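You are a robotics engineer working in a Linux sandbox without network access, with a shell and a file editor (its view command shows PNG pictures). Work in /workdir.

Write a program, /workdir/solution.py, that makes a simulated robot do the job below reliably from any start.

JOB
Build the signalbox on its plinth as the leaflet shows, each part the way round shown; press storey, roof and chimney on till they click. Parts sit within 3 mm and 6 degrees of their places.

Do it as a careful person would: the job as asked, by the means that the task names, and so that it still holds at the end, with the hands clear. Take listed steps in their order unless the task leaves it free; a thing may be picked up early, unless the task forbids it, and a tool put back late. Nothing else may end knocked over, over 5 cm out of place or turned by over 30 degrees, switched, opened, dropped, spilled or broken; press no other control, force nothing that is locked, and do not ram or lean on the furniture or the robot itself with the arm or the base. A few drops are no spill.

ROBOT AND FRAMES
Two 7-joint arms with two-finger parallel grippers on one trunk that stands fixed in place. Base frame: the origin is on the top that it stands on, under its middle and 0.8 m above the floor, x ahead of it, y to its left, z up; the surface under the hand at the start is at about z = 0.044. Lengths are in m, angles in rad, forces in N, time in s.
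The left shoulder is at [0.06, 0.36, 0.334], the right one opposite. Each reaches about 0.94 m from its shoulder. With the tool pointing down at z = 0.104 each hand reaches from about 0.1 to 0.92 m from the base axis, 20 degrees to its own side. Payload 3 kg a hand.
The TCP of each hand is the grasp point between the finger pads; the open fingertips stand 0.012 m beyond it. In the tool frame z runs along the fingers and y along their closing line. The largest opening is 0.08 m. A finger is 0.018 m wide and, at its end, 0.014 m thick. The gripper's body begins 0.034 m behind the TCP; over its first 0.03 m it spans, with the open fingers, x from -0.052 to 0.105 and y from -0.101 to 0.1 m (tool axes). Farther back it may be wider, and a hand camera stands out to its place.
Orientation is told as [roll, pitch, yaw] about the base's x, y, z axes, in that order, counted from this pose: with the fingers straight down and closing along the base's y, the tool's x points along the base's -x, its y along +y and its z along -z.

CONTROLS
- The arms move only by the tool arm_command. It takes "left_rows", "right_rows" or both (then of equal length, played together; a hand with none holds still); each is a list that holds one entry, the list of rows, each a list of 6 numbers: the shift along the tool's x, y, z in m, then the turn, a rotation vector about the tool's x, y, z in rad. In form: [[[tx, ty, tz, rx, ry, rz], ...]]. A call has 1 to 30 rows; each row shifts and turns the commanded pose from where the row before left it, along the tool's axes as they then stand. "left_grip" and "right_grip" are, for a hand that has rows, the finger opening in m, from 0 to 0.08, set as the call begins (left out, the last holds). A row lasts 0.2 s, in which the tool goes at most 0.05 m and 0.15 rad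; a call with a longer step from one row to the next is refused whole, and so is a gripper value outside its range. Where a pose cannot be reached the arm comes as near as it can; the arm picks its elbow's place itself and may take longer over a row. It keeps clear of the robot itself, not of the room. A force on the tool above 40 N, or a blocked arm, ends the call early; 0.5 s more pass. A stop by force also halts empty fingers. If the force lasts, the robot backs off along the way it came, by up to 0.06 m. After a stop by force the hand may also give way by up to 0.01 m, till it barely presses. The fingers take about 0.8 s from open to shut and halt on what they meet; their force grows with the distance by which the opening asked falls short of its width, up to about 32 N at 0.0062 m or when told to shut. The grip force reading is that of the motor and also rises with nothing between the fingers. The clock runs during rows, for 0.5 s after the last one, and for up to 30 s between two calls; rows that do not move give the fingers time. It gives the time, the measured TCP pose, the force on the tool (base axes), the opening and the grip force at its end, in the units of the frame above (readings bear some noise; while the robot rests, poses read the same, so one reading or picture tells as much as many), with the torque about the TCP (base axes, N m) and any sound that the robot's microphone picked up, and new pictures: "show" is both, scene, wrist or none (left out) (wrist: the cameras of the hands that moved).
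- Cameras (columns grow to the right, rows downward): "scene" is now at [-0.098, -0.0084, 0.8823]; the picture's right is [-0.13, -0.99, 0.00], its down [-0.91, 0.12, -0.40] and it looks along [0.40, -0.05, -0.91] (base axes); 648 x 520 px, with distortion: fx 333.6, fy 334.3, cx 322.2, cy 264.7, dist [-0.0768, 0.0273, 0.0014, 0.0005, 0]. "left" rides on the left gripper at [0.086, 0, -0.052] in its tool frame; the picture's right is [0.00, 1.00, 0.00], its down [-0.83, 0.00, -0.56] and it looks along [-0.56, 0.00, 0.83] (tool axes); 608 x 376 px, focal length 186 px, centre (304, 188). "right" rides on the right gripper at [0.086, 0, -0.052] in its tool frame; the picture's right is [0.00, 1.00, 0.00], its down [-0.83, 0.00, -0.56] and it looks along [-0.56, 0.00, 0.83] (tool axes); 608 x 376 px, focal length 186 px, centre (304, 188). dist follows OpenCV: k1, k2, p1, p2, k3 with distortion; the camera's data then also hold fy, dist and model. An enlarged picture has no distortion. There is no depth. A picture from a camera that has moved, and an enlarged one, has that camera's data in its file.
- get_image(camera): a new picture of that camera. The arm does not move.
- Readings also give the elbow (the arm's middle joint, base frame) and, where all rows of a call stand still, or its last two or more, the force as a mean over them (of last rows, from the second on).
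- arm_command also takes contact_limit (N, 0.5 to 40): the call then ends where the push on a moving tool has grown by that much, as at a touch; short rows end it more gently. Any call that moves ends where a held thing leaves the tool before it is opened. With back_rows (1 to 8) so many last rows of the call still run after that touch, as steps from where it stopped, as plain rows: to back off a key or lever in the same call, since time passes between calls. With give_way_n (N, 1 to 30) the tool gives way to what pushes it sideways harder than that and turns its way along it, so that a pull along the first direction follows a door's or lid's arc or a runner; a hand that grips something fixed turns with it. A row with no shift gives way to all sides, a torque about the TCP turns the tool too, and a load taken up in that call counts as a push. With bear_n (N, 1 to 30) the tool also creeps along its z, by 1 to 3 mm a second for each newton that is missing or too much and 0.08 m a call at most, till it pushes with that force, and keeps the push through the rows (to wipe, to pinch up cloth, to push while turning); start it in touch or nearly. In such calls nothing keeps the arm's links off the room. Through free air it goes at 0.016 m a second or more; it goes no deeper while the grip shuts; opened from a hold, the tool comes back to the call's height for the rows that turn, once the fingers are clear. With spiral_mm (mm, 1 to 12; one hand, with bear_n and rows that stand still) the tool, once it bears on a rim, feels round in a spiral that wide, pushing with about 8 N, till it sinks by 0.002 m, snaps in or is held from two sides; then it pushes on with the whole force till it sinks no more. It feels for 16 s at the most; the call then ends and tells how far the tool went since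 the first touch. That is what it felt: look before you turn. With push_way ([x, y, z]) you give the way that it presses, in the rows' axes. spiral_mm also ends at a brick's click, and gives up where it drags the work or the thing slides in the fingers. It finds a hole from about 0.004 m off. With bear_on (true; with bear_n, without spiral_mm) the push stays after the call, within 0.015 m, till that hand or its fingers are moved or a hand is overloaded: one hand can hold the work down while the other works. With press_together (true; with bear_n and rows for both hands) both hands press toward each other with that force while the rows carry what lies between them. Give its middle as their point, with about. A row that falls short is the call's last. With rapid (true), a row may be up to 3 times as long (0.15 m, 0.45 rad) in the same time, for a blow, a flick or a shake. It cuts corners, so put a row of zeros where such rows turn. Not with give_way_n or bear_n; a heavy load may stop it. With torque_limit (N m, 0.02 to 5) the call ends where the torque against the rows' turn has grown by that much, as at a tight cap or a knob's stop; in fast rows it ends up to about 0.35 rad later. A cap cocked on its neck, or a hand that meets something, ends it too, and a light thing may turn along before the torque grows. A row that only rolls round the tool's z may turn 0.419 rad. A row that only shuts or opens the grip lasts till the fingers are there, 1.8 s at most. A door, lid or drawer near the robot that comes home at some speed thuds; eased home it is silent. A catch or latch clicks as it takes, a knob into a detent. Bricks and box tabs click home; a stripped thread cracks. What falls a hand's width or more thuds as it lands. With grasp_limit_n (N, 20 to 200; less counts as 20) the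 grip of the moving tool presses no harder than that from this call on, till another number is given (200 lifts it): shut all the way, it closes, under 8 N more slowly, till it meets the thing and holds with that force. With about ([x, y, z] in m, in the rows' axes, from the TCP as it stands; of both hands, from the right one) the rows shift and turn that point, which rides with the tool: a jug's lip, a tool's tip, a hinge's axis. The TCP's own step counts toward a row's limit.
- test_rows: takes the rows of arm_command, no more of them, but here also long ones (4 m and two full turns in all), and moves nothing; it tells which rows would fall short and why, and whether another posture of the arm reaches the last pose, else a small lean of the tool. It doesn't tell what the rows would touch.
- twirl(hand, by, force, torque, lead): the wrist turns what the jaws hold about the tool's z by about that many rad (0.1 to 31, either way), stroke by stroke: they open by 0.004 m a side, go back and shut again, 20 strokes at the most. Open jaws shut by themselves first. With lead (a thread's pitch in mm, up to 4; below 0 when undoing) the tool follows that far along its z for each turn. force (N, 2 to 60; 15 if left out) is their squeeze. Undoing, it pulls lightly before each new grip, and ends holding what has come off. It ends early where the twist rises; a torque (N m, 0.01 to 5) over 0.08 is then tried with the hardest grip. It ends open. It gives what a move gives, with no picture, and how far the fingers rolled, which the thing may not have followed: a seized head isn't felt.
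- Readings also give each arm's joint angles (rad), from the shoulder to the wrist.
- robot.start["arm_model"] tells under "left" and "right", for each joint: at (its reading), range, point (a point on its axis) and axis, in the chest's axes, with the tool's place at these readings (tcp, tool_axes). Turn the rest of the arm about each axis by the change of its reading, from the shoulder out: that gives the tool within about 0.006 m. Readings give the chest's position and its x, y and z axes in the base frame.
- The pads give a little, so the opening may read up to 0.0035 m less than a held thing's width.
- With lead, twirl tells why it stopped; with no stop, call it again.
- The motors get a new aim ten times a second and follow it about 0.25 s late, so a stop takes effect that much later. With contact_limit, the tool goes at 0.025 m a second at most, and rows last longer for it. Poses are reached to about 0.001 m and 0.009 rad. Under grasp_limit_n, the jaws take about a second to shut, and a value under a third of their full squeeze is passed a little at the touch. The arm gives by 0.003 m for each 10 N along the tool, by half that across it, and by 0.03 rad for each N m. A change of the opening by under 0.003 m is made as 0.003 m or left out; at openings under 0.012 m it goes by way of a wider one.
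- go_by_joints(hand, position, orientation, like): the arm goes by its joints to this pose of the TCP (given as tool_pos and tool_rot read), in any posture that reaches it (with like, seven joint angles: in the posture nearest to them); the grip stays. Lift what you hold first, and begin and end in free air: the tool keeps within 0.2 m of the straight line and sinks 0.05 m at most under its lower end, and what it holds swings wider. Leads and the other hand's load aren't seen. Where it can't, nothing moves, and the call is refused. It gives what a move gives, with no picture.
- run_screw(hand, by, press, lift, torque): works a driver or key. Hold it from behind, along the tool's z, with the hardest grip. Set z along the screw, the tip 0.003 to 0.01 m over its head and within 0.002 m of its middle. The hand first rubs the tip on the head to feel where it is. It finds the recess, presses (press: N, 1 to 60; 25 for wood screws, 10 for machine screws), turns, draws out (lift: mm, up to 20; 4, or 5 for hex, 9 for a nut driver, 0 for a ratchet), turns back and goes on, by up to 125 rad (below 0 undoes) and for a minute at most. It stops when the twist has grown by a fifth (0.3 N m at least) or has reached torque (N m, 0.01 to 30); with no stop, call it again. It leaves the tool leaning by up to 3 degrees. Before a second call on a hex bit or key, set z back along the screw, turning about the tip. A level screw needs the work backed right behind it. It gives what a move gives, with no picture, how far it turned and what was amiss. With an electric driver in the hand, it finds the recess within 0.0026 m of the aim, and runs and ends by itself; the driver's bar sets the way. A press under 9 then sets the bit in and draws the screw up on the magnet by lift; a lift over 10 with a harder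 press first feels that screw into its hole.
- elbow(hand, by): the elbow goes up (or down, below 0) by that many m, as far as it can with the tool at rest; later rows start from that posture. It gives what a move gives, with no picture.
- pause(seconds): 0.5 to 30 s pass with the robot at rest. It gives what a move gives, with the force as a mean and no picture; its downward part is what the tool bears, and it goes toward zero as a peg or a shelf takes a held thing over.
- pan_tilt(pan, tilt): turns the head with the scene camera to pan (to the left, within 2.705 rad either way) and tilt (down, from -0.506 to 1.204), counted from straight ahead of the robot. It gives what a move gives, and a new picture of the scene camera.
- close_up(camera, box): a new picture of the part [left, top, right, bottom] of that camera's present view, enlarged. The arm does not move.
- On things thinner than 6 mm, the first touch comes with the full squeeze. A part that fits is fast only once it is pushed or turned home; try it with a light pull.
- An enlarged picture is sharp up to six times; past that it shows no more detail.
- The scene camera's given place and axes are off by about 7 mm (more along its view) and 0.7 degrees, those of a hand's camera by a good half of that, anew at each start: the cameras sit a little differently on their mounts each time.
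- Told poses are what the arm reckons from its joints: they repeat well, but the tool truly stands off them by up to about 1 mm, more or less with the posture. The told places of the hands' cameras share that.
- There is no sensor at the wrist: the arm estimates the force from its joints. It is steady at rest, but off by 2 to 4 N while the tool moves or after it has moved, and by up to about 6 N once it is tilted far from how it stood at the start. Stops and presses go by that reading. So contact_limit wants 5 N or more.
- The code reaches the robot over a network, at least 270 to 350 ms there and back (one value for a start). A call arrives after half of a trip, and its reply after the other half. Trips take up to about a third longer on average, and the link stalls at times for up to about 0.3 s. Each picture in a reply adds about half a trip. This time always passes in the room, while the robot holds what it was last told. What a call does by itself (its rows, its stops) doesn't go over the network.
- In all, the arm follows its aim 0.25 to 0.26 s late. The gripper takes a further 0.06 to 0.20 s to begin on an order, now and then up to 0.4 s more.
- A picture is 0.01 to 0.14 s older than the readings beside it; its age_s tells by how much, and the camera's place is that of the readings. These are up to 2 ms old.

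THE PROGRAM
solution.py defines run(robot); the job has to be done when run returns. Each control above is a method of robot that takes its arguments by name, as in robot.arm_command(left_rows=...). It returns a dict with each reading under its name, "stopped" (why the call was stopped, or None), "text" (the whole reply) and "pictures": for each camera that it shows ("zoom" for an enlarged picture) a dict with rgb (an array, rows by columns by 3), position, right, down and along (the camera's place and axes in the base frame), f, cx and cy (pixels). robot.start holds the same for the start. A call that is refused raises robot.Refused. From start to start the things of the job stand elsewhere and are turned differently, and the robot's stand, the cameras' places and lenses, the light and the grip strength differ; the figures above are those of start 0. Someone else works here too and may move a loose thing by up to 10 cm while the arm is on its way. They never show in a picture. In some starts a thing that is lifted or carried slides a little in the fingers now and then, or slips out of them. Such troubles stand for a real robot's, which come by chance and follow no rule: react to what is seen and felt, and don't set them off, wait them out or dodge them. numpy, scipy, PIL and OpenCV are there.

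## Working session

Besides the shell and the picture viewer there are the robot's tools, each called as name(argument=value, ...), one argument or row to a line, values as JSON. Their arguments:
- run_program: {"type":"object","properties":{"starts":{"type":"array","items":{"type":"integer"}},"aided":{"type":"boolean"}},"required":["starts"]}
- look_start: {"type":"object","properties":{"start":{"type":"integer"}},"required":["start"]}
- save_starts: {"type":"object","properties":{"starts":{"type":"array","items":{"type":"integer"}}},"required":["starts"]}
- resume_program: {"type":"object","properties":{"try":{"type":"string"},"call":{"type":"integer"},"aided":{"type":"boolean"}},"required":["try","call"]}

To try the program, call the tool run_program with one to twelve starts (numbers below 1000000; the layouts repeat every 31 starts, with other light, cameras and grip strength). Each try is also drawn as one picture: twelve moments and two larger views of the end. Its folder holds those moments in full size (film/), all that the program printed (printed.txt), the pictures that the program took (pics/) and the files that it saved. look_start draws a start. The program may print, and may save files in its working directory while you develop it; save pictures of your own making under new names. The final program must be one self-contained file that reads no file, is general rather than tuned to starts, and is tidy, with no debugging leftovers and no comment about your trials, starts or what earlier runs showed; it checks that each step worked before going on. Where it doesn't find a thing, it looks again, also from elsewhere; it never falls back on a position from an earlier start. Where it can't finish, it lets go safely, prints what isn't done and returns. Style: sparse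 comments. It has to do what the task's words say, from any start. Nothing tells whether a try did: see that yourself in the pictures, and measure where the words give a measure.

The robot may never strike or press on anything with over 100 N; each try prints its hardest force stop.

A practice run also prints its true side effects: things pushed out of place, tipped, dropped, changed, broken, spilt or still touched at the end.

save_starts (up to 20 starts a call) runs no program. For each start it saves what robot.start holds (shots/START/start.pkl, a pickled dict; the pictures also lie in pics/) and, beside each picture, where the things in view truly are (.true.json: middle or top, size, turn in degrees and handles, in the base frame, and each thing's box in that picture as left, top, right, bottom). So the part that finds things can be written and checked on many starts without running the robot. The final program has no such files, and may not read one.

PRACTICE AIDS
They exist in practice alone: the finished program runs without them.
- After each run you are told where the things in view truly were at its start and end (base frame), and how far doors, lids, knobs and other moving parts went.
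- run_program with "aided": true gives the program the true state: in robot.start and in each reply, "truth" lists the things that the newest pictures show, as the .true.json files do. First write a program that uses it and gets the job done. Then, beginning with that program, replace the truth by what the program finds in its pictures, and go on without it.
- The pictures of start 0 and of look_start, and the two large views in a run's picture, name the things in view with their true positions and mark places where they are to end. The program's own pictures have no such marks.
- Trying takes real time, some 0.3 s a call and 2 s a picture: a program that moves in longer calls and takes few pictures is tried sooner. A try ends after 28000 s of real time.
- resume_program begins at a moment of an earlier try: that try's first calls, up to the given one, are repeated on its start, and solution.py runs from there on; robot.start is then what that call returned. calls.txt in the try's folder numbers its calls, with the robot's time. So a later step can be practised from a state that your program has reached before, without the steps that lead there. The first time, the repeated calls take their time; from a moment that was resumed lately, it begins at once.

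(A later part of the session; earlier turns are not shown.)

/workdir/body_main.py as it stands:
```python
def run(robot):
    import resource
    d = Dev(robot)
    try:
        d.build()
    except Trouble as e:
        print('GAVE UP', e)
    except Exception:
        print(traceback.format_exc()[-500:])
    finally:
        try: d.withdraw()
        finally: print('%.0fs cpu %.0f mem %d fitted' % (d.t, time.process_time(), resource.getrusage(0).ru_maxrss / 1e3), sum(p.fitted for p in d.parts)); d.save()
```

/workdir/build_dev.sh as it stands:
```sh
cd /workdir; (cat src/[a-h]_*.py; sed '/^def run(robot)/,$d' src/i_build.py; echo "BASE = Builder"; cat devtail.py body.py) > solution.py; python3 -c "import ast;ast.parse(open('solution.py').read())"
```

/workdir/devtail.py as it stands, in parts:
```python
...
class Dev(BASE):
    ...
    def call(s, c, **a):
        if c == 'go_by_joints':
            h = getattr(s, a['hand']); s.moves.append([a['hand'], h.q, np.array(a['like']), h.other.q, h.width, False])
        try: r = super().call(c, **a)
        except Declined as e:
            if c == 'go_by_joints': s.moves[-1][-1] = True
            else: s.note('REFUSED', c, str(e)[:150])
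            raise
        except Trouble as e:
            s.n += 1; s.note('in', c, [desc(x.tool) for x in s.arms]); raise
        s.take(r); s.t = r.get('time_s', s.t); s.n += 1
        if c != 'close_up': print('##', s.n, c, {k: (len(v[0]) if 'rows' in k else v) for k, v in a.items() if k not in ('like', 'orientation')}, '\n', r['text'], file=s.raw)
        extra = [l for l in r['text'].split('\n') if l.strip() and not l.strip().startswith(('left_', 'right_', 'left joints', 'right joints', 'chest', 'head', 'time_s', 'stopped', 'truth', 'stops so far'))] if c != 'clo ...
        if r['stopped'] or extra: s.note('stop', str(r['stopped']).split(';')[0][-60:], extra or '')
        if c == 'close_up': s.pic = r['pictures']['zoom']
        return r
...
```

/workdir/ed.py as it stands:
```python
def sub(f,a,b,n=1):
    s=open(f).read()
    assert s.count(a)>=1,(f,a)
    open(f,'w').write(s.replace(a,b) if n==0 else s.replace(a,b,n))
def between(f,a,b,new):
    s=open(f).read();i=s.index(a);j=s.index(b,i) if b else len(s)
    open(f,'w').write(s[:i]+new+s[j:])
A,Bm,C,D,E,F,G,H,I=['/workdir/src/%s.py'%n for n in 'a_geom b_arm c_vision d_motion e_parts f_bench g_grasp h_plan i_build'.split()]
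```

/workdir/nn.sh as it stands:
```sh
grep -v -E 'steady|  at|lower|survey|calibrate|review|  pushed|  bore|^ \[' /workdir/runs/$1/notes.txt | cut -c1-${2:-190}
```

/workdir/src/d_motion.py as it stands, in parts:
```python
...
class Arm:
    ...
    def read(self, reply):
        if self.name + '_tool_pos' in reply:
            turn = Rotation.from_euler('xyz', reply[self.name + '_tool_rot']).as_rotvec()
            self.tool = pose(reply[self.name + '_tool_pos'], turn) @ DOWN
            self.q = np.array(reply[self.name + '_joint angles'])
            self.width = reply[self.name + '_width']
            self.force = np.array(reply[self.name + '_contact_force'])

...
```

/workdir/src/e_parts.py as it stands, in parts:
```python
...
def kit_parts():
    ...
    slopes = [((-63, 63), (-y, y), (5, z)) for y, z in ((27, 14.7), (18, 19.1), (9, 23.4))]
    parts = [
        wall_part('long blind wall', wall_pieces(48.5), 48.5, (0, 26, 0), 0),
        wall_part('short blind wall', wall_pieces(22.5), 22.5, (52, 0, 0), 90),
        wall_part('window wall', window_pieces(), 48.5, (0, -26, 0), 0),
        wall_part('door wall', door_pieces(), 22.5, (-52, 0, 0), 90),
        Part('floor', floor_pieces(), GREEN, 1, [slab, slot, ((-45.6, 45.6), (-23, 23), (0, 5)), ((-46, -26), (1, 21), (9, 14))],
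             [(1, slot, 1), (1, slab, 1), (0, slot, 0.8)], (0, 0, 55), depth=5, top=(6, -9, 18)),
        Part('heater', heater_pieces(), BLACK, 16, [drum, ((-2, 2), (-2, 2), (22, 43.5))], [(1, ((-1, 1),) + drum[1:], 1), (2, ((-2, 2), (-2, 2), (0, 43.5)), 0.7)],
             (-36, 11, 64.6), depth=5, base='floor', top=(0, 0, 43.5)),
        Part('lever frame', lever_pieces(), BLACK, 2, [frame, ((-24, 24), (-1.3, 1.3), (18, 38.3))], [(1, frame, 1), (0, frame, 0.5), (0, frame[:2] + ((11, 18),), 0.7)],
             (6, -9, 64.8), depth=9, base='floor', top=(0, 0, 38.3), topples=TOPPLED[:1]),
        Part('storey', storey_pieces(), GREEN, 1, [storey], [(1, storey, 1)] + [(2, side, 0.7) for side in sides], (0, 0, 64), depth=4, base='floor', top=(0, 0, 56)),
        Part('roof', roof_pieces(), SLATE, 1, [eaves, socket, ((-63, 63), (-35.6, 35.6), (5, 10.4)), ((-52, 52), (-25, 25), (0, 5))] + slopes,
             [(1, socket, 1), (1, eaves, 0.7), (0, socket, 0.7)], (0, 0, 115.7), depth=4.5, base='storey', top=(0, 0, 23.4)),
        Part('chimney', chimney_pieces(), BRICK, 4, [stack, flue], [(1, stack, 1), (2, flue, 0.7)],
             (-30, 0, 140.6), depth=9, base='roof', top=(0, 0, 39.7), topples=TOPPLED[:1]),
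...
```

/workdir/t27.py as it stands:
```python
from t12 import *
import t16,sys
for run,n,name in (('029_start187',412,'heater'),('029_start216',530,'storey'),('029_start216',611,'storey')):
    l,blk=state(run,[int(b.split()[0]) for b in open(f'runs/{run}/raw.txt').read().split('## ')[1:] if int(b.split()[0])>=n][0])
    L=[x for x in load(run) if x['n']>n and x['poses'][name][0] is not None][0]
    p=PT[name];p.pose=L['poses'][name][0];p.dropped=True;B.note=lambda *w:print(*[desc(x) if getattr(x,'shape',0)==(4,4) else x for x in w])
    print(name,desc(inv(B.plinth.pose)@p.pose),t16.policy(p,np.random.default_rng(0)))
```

```bash
cd /workdir; python3 - <<'E'
from ed import *
sub(E,'''(2, ((-2, 2), (-2, 2), (0, 43.5)), 0.7)],''','''(2, ((-2, 2), (-2, 2), (0, 43.5)), 0.7), (1, ((-1, 1), (-2, 2), (28, 43.5)), 0.4)],''')
E
sed -i "s/,('029_start216',530,'storey'),('029_start216',611,'storey')/,/" t27.py; python3 t27.py
(timeout 560 python3 t16.py "range(0,400,2)" floor heater "lever frame" storey roof chimney stairs > o0.txt 2>&1 &  timeout 560 python3 t16.py "range(1,400,2)" floor heater "lever frame" storey roof chimney stairs > o1.txt 2>&1; wait); cat o0.txt o1.txt | wc -l;  cat o0.txt o1.txt | grep -v -E "\] [0-9]+ ok" 
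```

```text
heater [71.1 83.6 -3.8] [ 90.96 -67.67 -72.67] ['FAIL']
Still running in the background as job /tmp/bash_jobs.1000/cf6989a2fdaa (pid 9107).
```

```bash
cd /workdir; sleep 20; cat o0.txt o1.txt | wc -l;  cat o0.txt o1.txt | grep -v -E "\] [0-9]+ ok"
```

```text
19
8 heater [-17 -46   7] 6 side[-100    0] ok 0.1044 332s
15 heater [ 72 -77  -4] 0 top[-48 -35] ok 0.0372 288s
```

```bash
cd /workdir; cat o0.txt o1.txt | cut -c1-70; (timeout 540 python3 t16.py "range(100,200)" floor "lever frame" storey roof chimney stairs > o0.txt 2>&1 &  timeout 540 python3 t16.py "range(200,400)" floor "lever frame" storey roof chimney stairs > o1.txt 2>&1; wait); cat o0.txt o1.txt | wc -l;  cat o0.txt o1.txt | grep -v -E "\] [0-9]+ ok" 
```

```text
0 floor [-181  -23   14] 10 ok 0.2364 20s
2 lever fra [ 348 -176    9] 0 ok 0.2914 2s
4 roof [-82  17  42] 18 ok 0.1177 3s
6 stairs [ 192 -264   -5] 14 ok 0.0593 9s
8 heater [-17 -46   7] 6 side[-100    0] ok 0.1044 332s
10 storey [ -37 -232   16] 13 ok 0.3167 8s
12 chimney [-104   41   -2] 0 ok 0.0475 25s
14 floor [ -14 -154   -1] 0 ok 0.2350 8s
16 lever fra [231 -85  17] 32 FAIL 54s
18 roof [ 109 -165    7] 0 ok 0.6363 2s
1 heater [ 260 -189   -4] 0 ok 0.0286 23s
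3 storey [  23 -135   18] 0 ok 0.9880 1s
5 chimney [ 302 -136   -2] 0 ok 0.3286 4s
7 floor [-108 -120   -1] 0 ok 0.7857 2s
9 lever fra [ 161 -210    4] 14 ok 0.0636 12s
11 roof [ 83 -58  54] 26 ok 0.0644 5s
13 stairs [94  1 28] 33 ok 0.0033 40s
15 heater [ 72 -77  -4] 0 top[-48 -35] ok 0.0372 288s
17 storey [  14 -179   18] 0 ok 0.3027 18s
19 chimney [293 -99   4] 33 ok 0.1513 3s
21 floor [-151 -141   -1] 0 ok 0.2428 17s
38
100 chimney [350 -98   2] 25 top[-80 -60] ok 0.0593 109s
105 roof [ 6 82  9] 6 top[-60   8] ok 0.6317 14s
109 lever fra [ 95 -27   8] 26 top[-49 -35] top[ 78 -63] ok 0.1076 161s
205 lever fra [ 359 -101    7] 42 top[  4 -30] ok 0.0159 156s
217 lever fra [  72 -120    6] 23 aside:roof ok 0.0265 55s
223 lever fra [ 142 -111    0] 11 top[10  3] ok 0.0485 76s
```

```bash
cd /workdir; python3 - <<'E'
from ed import *
sub(E,''', (1, ((-1, 1), (-2, 2), (28, 43.5)), 0.4)],''','''],''')
E
python3 - <<'E'
s=open('/workdir/devtail.py').read()
s=s.replace("'truth', 'stops so far'","'truth', 'stops so far', 'hardest press'")
open('/workdir/devtail.py','w').write(s)
E
cp body_main.py body.py; sh build_dev.sh
```

```text
(no output)
```

run_program(
  starts=[218,234,242,245,247,228],
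)

```text
start 218: the program ran to its end; ended at 1247 s after 601 calls; force stops 0; side effects: none; picture: runs/030_start218/film.png
truly, at the start (base frame, m): long blind wall middle [0.497, 0.21, 0.044], turned -90.0 degrees; short blind wall middle [0.407, 0.21, 0.044], turned -90.0 degrees; door wall middle [0.362, 0.21, 0.044], turned -90.0 degrees; window wall middle [0.452, 0.21, 0.044], turned -90.0 degrees; plank floor middle [0.179, 0.252, 0.018], turned 53.0 degrees; lever frame middle [0.17, -0.296, 0.02], turned -78.0 degrees; black model heater middle [0.257, -0.36, 0.036], turned -90.0 degrees; green staircase middle [0.296, -0.286, 0.046], turned -17.0 degrees; glazed storey middle [0.16, 0.036, 0.028], turned -81.0 degrees; slate roof middle [0.169, -0.118, 0.021], turned -88.0 degrees; brick chimney middle [0.313, -0.474, 0.022], turned 68.0 degrees; stick push rod middle [0.655, -0.467, 0.261], turned to 0.0 degrees (shut 0.0, open 80.0); digger stick middle [0.628, -0.462, 0.229], turned to -0.0 degrees (shut 0.0, open 28.0); stick servo horn middle [0.661, -0.47, 0.237], turned to -0.0 degrees (shut 0.0, open 80.0); servo horn middle [0.626, -0.475, 0.238], turned to -0.0 degrees (shut 0.0, open 80.0); servo push rod middle [0.612, -0.472, 0.214], turned to 0.0 degrees (shut 0.0, open 80.0)
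truly, at the end (base frame, m): long blind wall middle [0.456, 0.029, 0.054], turned -90.0 degrees; short blind wall middle [0.43, -0.022, 0.054], turned 180.0 degrees; window wall middle [0.404, 0.029, 0.054], turned -90.0 degrees; plank floor middle [0.43, 0.03, 0.088], turned -90.0 degrees; lever frame middle [0.421, 0.023, 0.108], turned 90.0 degrees; green staircase middle [0.425, -0.044, 0.056], turned -90.0 degrees; glazed storey middle [0.431, 0.03, 0.116], turned -90.0 degrees; slate roof middle [0.431, 0.03, 0.156], turned -90.0 degrees; brick chimney middle [0.431, 0.06, 0.185], turned 0.0 degrees
truly, parts that move: stick push rod turns from 0 (shut) to 80 (open) degrees: 0 at the start, 0 to 0 on the way, 0 at the end; digger stick turns from 0 (shut) to 28 (open) degrees: -0 at the start, -0 to -0 on the way, -0 at the end; stick servo horn turns from 0 (shut) to 80 (open) degrees: -0 at the start, -0 to -0 on the way, -0 at the end; servo horn turns from 0 (shut) to 80 (open) degrees: -0 at the start, -0 to -0 on the way, -0 at the end; servo push rod turns from 0 (shut) to 80 (open) degrees: 0 at the start, 0 to 0 on the way, 0 at the end; yellow wagon fourth wheelset turns from 0 (shut) to 360 (open) degrees: -0 at the start, -0 to -0 on the way, -0 at the end; bucket link turns from 0 (shut) to 80 (open) degrees: 0 at the start, 0 to 0 on the way, 0 at the end; bucket rocker turns from 0 (shut) to 80 (open) degrees: -0 at the start, -0 to -0 on the way, -0 at the end
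1247s cpu 154 mem 777 fitted 11

start 234: the program ran to its end; ended at 1338 s after 620 calls; force stops 0; side effects: none; picture: runs/030_start234/film.png
truly, at the start (base frame, m): long blind wall middle [0.447, 0.31, 0.044], turned -90.0 degrees; short blind wall middle [0.357, 0.31, 0.044], turned -90.0 degrees; door wall middle [0.312, 0.31, 0.044], turned -90.0 degrees; window wall middle [0.402, 0.31, 0.044], turned -90.0 degrees; plank floor middle [0.248, 0.36, 0.023], turned 79.0 degrees; lever frame middle [0.253, -0.116, 0.034], turned 128.0 degrees; green staircase middle [0.122, -0.011, 0.032], turned -163.0 degrees; glazed storey middle [0.26, 0.169, 0.042], turned -5.0 degrees; slate roof middle [0.115, -0.162, 0.021], turned 81.0 degrees; brick chimney middle [0.262, -0.386, 0.022], turned 54.0 degrees; model goods shed middle [0.705, -0.101, 0.085], turned -90.0 degrees; model yard hut middle [0.641, -0.036, 0.075], turned -90.0 degrees; pipe with the small wire loop middle [0.563, -0.055, 0.071], turned -90.0 degrees; tied bundle of pipes middle [0.527, -0.067, 0.072], turned -90.0 degrees; yellow wagon middle [0.544, -0.072, 0.04], turned -90.0 degrees; yellow wagon fourth wheelset middle [0.544, 0.041, 0.024], turned to -0.0 degrees (shut 0.0, open 360.0)
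truly, at the end (base frame, m): long blind wall middle [0.406, 0.129, 0.054], turned -90.0 degrees; short blind wall middle [0.38, 0.077, 0.054], turned 180.0 degrees; door wall middle [0.38, 0.182, 0.054], turned 180.0 degrees; window wall middle [0.354, 0.129, 0.054], turned -90.0 degrees; plank floor middle [0.38, 0.13, 0.088], turned -90.0 degrees; lever frame middle [0.371, 0.124, 0.108], turned 90.0 degrees; green staircase middle [0.375, 0.056, 0.056], turned -90.0 degrees; glazed storey middle [0.38, 0.13, 0.116], turned -90.0 degrees; slate roof middle [0.38, 0.13, 0.157], turned -90.0 degrees; brick chimney middle [0.38, 0.16, 0.185], turned 0.0 degrees
truly, parts that move: yellow wagon fourth wheelset turns from 0 (shut) to 360 (open) degrees: -0 at the start, -0 to -0 on the way, -0 at the end; digger boom turns from 0 (shut) to 24 (open) degrees: -0 at the start, -0 to -0 on the way, -0 at the end; yellow wagon third wheelset turns from 0 (shut) to 360 (open) degrees: -0 at the start, -0 to -0 on the way, -0 at the end; yellow wagon coupling loop turns from 0 (shut) to 50 (open) degrees: -0 at the start, -0 to -0 on the way, -0 at the end; red wagon fourth wheelset turns from 0 (shut) to 360 (open) degrees: 0 at the start, 0 to 0 on the way, 0 at the end; digger power switch slides from 0 (shut) to 8 (open) mm: 0 at the start, 0 to 0 on the way, 0 at the end
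1337s cpu 219 mem 923 fitted 11

start 242: the program ran to its end; ended at 1572 s after 761 calls; force stops 0; side effects: none; picture: runs/030_start242/film.png
truly, at the start (base frame, m): long blind wall middle [0.497, 0.26, 0.044], turned -90.0 degrees; short blind wall middle [0.407, 0.26, 0.044], turned -90.0 degrees; door wall middle [0.362, 0.26, 0.044], turned -90.0 degrees; window wall middle [0.452, 0.26, 0.044], turned -90.0 degrees; plank floor middle [0.288, 0.339, 0.021], turned -107.0 degrees; lever frame middle [0.182, -0.313, 0.02], turned 92.0 degrees; black model heater middle [0.256, -0.455, 0.036], turned -52.0 degrees; green staircase middle [0.181, -0.22, 0.032], turned 163.0 degrees; glazed storey middle [0.209, 0.08, 0.042], turned -179.0 degrees; slate roof middle [0.242, -0.069, 0.031], turned 148.0 degrees; brick chimney middle [0.29, -0.292, 0.022], turned 79.0 degrees; stick push rod middle [0.655, -0.417, 0.261], turned to 0.0 degrees (shut 0.0, open 80.0); digger stick middle [0.629, -0.412, 0.229], turned to -0.0 degrees (shut 0.0, open 28.0); stick servo horn middle [0.661, -0.42, 0.237], turned to -0.0 degrees (shut 0.0, open 80.0); bucket rocker middle [0.603, -0.405, 0.184], turned to -0.0 degrees (shut 0.0, open 80.0); servo push rod middle [0.612, -0.422, 0.214], turned to 0.0 degrees (shut 0.0, open 80.0)
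truly, at the end (base frame, m): long blind wall middle [0.456, 0.079, 0.054], turned -90.0 degrees; short blind wall middle [0.43, 0.027, 0.054], turned -180.0 degrees; door wall middle [0.43, 0.132, 0.054], turned -180.0 degrees; window wall middle [0.403, 0.079, 0.054], turned -90.0 degrees; plank floor middle [0.431, 0.08, 0.088], turned -90.0 degrees; lever frame middle [0.421, 0.074, 0.108], turned -89.0 degrees; black model heater middle [0.442, 0.116, 0.11], turned 30.0 degrees; green staircase middle [0.425, 0.006, 0.056], turned -90.0 degrees; glazed storey middle [0.43, 0.08, 0.116], turned -90.0 degrees; slate roof middle [0.43, 0.08, 0.156], turned -90.0 degrees; brick chimney middle [0.431, 0.11, 0.185], turned -180.0 degrees
truly, parts that move: stick push rod turns from 0 (shut) to 80 (open) degrees: 0 at the start, 0 to 0 on the way, 0 at the end; digger stick turns from 0 (shut) to 28 (open) degrees: -0 at the start, -0 to -0 on the way, -0 at the end; stick servo horn turns from 0 (shut) to 80 (open) degrees: -0 at the start, -0 to -0 on the way, -0 at the end; bucket rocker turns from 0 (shut) to 80 (open) degrees: -0 at the start, -0 to -0 on the way, -0 at the end; servo push rod turns from 0 (shut) to 80 (open) degrees: 0 at the start, 0 to 0 on the way, 0 at the end; yellow wagon fourth wheelset turns from 0 (shut) to 360 (open) degrees: -0 at the start, -0 to -0 on the way, -0 at the end; bucket link turns from 0 (shut) to 80 (open) degrees: 0 at the start, 0 to 0 on the way, 0 at the end; yellow wagon third wheelset turns from 0 (shut) to 360 (open) degrees: -0 at the start, -0 to -0 on the way, -0 at the end
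806s the right arm did not get through
882s the fingers met something on the way to the lever frame
936s the fingers met something on the way to the lever frame
1572s cpu 230 mem 804 fitted 11

start 245: the program ran to its end; ended at 1892 s after 890 calls; force stops 0; side effects: none; picture: runs/030_start245/film.png
truly, at the start (base frame, m): long blind wall middle [0.497, 0.26, 0.044], turned -90.0 degrees; short blind wall middle [0.407, 0.26, 0.044], turned -90.0 degrees; door wall middle [0.362, 0.26, 0.044], turned -90.0 degrees; window wall middle [0.452, 0.26, 0.044], turned -90.0 degrees; plank floor middle [0.197, 0.285, 0.02], turned -104.0 degrees; lever frame middle [0.244, -0.231, 0.034], turned -74.0 degrees; black model heater middle [0.257, -0.31, 0.036], turned -90.0 degrees; green staircase middle [0.16, -0.144, 0.032], turned -105.0 degrees; glazed storey middle [0.179, 0.135, 0.036], turned 96.0 degrees; slate roof middle [0.23, -0.053, 0.031], turned 28.0 degrees; brick chimney middle [0.285, -0.307, 0.022], turned -170.0 degrees; tied bundle of pipes middle [0.577, -0.117, 0.072], turned -90.0 degrees; leaflet middle [0.44, -0.257, 0.147], turned -90.0 degrees; digger stick middle [0.628, -0.412, 0.229], turned to -0.0 degrees (shut 0.0, open 28.0); pipe with the small wire loop middle [0.613, -0.105, 0.071], turned -90.0 degrees; stick push rod middle [0.655, -0.417, 0.261], turned to 0.0 degrees (shut 0.0, open 80.0)
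truly, at the end (base frame, m): long blind wall middle [0.456, 0.079, 0.054], turned -90.0 degrees; short blind wall middle [0.43, 0.027, 0.054], turned -180.0 degrees; door wall middle [0.43, 0.132, 0.054], turned 180.0 degrees; window wall middle [0.403, 0.079, 0.054], turned -90.0 degrees; plank floor middle [0.431, 0.08, 0.088], turned -90.0 degrees; lever frame middle [0.421, 0.073, 0.108], turned -90.0 degrees; black model heater middle [0.441, 0.116, 0.11], turned -78.0 degrees; green staircase middle [0.425, 0.006, 0.056], turned -90.0 degrees; glazed storey middle [0.431, 0.08, 0.116], turned -90.0 degrees; slate roof middle [0.431, 0.08, 0.157], turned -89.0 degrees; brick chimney middle [0.43, 0.11, 0.185], turned 1.0 degrees
truly, parts that move: digger stick turns from 0 (shut) to 28 (open) degrees: -0 at the start, -0 to -0 on the way, -0 at the end; stick push rod turns from 0 (shut) to 80 (open) degrees: 0 at the start, 0 to 0 on the way, 0 at the end; yellow wagon fourth wheelset turns from 0 (shut) to 360 (open) degrees: -0 at the start, -0 to -0 on the way, -0 at the end; bucket link turns from 0 (shut) to 80 (open) degrees: 0 at the start, 0 to 0 on the way, 0 at the end; servo push rod turns from 0 (shut) to 80 (open) degrees: 0 at the start, 0 to 0 on the way, 0 at the end; bucket rocker turns from 0 (shut) to 80 (open) degrees: -0 at the start, -0 to -0 on the way, -0 at the end; yellow wagon third wheelset turns from 0 (shut) to 360 (open) degrees: -0 at the start, -0 to -0 on the way, -0 at the end; digger coupler turns from 0 (shut) to 22 (open) degrees: -0 at the start, -0 to -0 on the way, -0 at the end
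467s the storey is no longer where it was
616s the fingers met something on the way to the floor
656s the fingers met something on the way to the floor
1891s cpu 264 mem 838 fitted 11

start 247: the program ran to its end; ended at 1294 s after 643 calls; force stops 0; side effects: none; picture: runs/030_start247/film.png
truly, at the start (base frame, m): long blind wall middle [0.497, 0.26, 0.044], turned -90.0 degrees; short blind wall middle [0.407, 0.26, 0.044], turned -90.0 degrees; door wall middle [0.362, 0.26, 0.044], turned -90.0 degrees; window wall middle [0.452, 0.26, 0.044], turned -90.0 degrees; plank floor middle [0.179, -0.059, 0.013], turned 93.0 degrees; lever frame middle [0.171, -0.26, 0.006], turned 89.0 degrees; black model heater middle [0.257, -0.31, 0.036], turned -90.0 degrees; green staircase middle [0.158, 0.106, 0.032], turned -20.0 degrees; glazed storey middle [0.315, 0.126, 0.042], turned 77.0 degrees; slate roof middle [0.186, 0.218, 0.027], turned 179.0 degrees; brick chimney middle [0.304, -0.336, 0.022], turned 28.0 degrees; digger stick middle [0.629, -0.412, 0.229], turned to -0.0 degrees (shut 0.0, open 28.0); servo horn middle [0.626, -0.425, 0.238], turned to -0.0 degrees (shut 0.0, open 80.0); servo push rod middle [0.612, -0.422, 0.214], turned to 0.0 degrees (shut 0.0, open 80.0); bucket rocker middle [0.603, -0.405, 0.184], turned to -0.0 degrees (shut 0.0, open 80.0); bucket link middle [0.595, -0.403, 0.173], turned to 0.0 degrees (shut 0.0, open 80.0)
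truly, at the end (base frame, m): long blind wall middle [0.456, 0.08, 0.054], turned -90.0 degrees; short blind wall middle [0.43, 0.029, 0.054], turned -180.0 degrees; window wall middle [0.404, 0.08, 0.054], turned -90.0 degrees; plank floor middle [0.43, 0.081, 0.088], turned -90.0 degrees; lever frame middle [0.421, 0.076, 0.108], turned 90.0 degrees; black model heater middle [0.442, 0.117, 0.11], turned -87.0 degrees; green staircase middle [0.425, 0.007, 0.056], turned -90.0 degrees; glazed storey middle [0.43, 0.081, 0.116], turned 90.0 degrees; slate roof middle [0.43, 0.081, 0.156], turned -90.0 degrees; brick chimney middle [0.431, 0.111, 0.185], turned 180.0 degrees
truly, parts that move: digger stick turns from 0 (shut) to 28 (open) degrees: -0 at the start, -0 to -0 on the way, -0 at the end; servo horn turns from 0 (shut) to 80 (open) degrees: -0 at the start, -0 to -0 on the way, -0 at the end; servo push rod turns from 0 (shut) to 80 (open) degrees: 0 at the start, 0 to 0 on the way, 0 at the end; bucket rocker turns from 0 (shut) to 80 (open) degrees: -0 at the start, -0 to -0 on the way, -0 at the end; bucket link turns from 0 (shut) to 80 (open) degrees: 0 at the start, 0 to 0 on the way, 0 at the end; yellow wagon fourth wheelset turns from 0 (shut) to 360 (open) degrees: -0 at the start, -0 to -0 on the way, -0 at the end; yellow wagon third wheelset turns from 0 (shut) to 360 (open) degrees: -0 at the start, -0 to -0 on the way, -0 at the end; lifting hook turns from 0 (shut) to 70 (open) degrees: -0 at the start, -0 to -0 on the way, -0 at the end
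1294s cpu 155 mem 792 fitted 11

start 228: the program ran to its end; ended at 1219 s after 616 calls; force stops 0; side effects: none; picture: runs/030_start228/film.png
truly, at the start (base frame, m): long blind wall middle [0.497, 0.26, 0.044], turned -90.0 degrees; short blind wall middle [0.407, 0.26, 0.044], turned -90.0 degrees; door wall middle [0.362, 0.26, 0.044], turned -90.0 degrees; window wall middle [0.452, 0.26, 0.044], turned -90.0 degrees; plank floor middle [0.252, 0.334, 0.022], turned 68.0 degrees; lever frame middle [0.306, -0.232, 0.034], turned 104.0 degrees; black model heater middle [0.257, -0.31, 0.036], turned -90.0 degrees; green staircase middle [0.162, -0.086, 0.032], turned -73.0 degrees; glazed storey middle [0.301, 0.11, 0.042], turned -113.0 degrees; slate roof middle [0.267, -0.093, 0.031], turned -105.0 degrees; brick chimney middle [0.291, -0.323, 0.022], turned -163.0 degrees; tied bundle of pipes middle [0.577, -0.116, 0.072], turned -90.0 degrees; pipe with the small wire loop middle [0.613, -0.105, 0.071], turned -90.0 degrees; yellow wagon middle [0.594, -0.122, 0.04], turned -90.0 degrees; model yard hut middle [0.691, -0.086, 0.075], turned -90.0 degrees; yellow wagon fourth wheelset middle [0.594, -0.009, 0.024], turned to -0.0 degrees (shut 0.0, open 360.0)
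truly, at the end (base frame, m): long blind wall middle [0.456, 0.08, 0.054], turned 90.0 degrees; short blind wall middle [0.43, 0.028, 0.054], turned 180.0 degrees; door wall middle [0.43, 0.132, 0.054], turned -180.0 degrees; window wall middle [0.404, 0.079, 0.054], turned -90.0 degrees; plank floor middle [0.429, 0.08, 0.088], turned -90.0 degrees; lever frame middle [0.421, 0.074, 0.108], turned 90.0 degrees; black model heater middle [0.44, 0.116, 0.11], turned -31.0 degrees; green staircase middle [0.425, 0.006, 0.056], turned -90.0 degrees; glazed storey middle [0.429, 0.08, 0.116], turned -89.0 degrees; slate roof middle [0.429, 0.08, 0.157], turned -90.0 degrees; brick chimney middle [0.429, 0.11, 0.185], turned -180.0 degrees
truly, parts that move: yellow wagon fourth wheelset turns from 0 (shut) to 360 (open) degrees: -0 at the start, -0 to -0 on the way, -0 at the end; bucket link turns from 0 (shut) to 80 (open) degrees: 0 at the start, 0 to 0 on the way, 0 at the end; servo push rod turns from 0 (shut) to 80 (open) degrees: 0 at the start, 0 to 0 on the way, 0 at the end; bucket rocker turns from 0 (shut) to 80 (open) degrees: -0 at the start, -0 to -0 on the way, -0 at the end; digger stick turns from 0 (shut) to 28 (open) degrees: -0 at the start, -0 to -0 on the way, -0 at the end; yellow wagon third wheelset turns from 0 (shut) to 360 (open) degrees: -0 at the start, -0 to -0 on the way, -0 at the end; yellow wagon coupling loop turns from 0 (shut) to 50 (open) degrees: -0 at the start, -0 to -0 on the way, -0 at the end; lifting hook turns from 0 (shut) to 70 (open) degrees: -0 at the start, -0 to -0 on the way, -0 at the end
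1004s stopped (left hand): the arm was blocked; the commanded pose is now the measured one
1219s cpu 146 mem 796 fitted 11
```

```bash
cd /workdir; sh nn.sh 030_start247 170 | awk '/===== storey/{f=1} /===== roof/{f=0} f'; grep -h "survey storey" runs/030_start247/notes.txt; grep -H " door " runs/030*/notes.txt | grep -v wall | cut -c1-80
```

```text
[360 739s p98] ===== storey
[369 759s p100] examine storey 0.74 [0.86 0.86] [0.3  0.31]
[369 759s p100] found storey [314.  126.3  14. ] [  -0.     0.1 -102.9] [0.94 0.94]
[378 775s p105] grasp right 0.63 way 0 merit 0.7 onward 0.95 seat [-25.6   0.   51.9] [  0. -15.   0.]
[384 790s p106] before grasp 0.79 1395 [-0.06 -0.27 -0.06 -0.16  0.15  0.05]
[386 795s p106] gripped 57.6 58.0 [ 1.6 -0.3  3.7]
[388 798s p106] deliver seat 0.62 [ 0. -0. 64.] [0. 0. 0.]
[408 830s p108] gauge 0.77 2504 [ 0.3  -0.38 -0.14  0.02  0.03 -0.16] [0.71 0.66 0.66 0.66]
[411 835s p110] gauge 0.8 2416 [ 0.15 -0.24 -0.07  0.05 -0.03 -0.08] [0.72 0.66 0.66 0.66]
[414 843s p110] stop None ['heard: snap']
[418 847s p112] misfit 0.74 2639 [0.94 0.79 0.21] [0.63 0.63 0.63 0.29]
[48 106s p21] survey storey [313.8 126.5  14.4] [ 0.3  0.3 77.4] [0.32 0.3  0.11]
runs/030_start228/notes.txt:[367 770s p98] door 1 -1.0 -1.0
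runs/030_start242/notes.txt:[565 1192s p123] door -1 -1.0 -1.0
runs/030_start245/notes.txt:[212 445s p68] door -1 -1.0 -1.0
runs/030_start245/notes.txt:[432 993s p122] door 1 1.0 -1.0
runs/030_start245/notes.txt:[612 1340s p158] door -1 -1.0 -1.0
```

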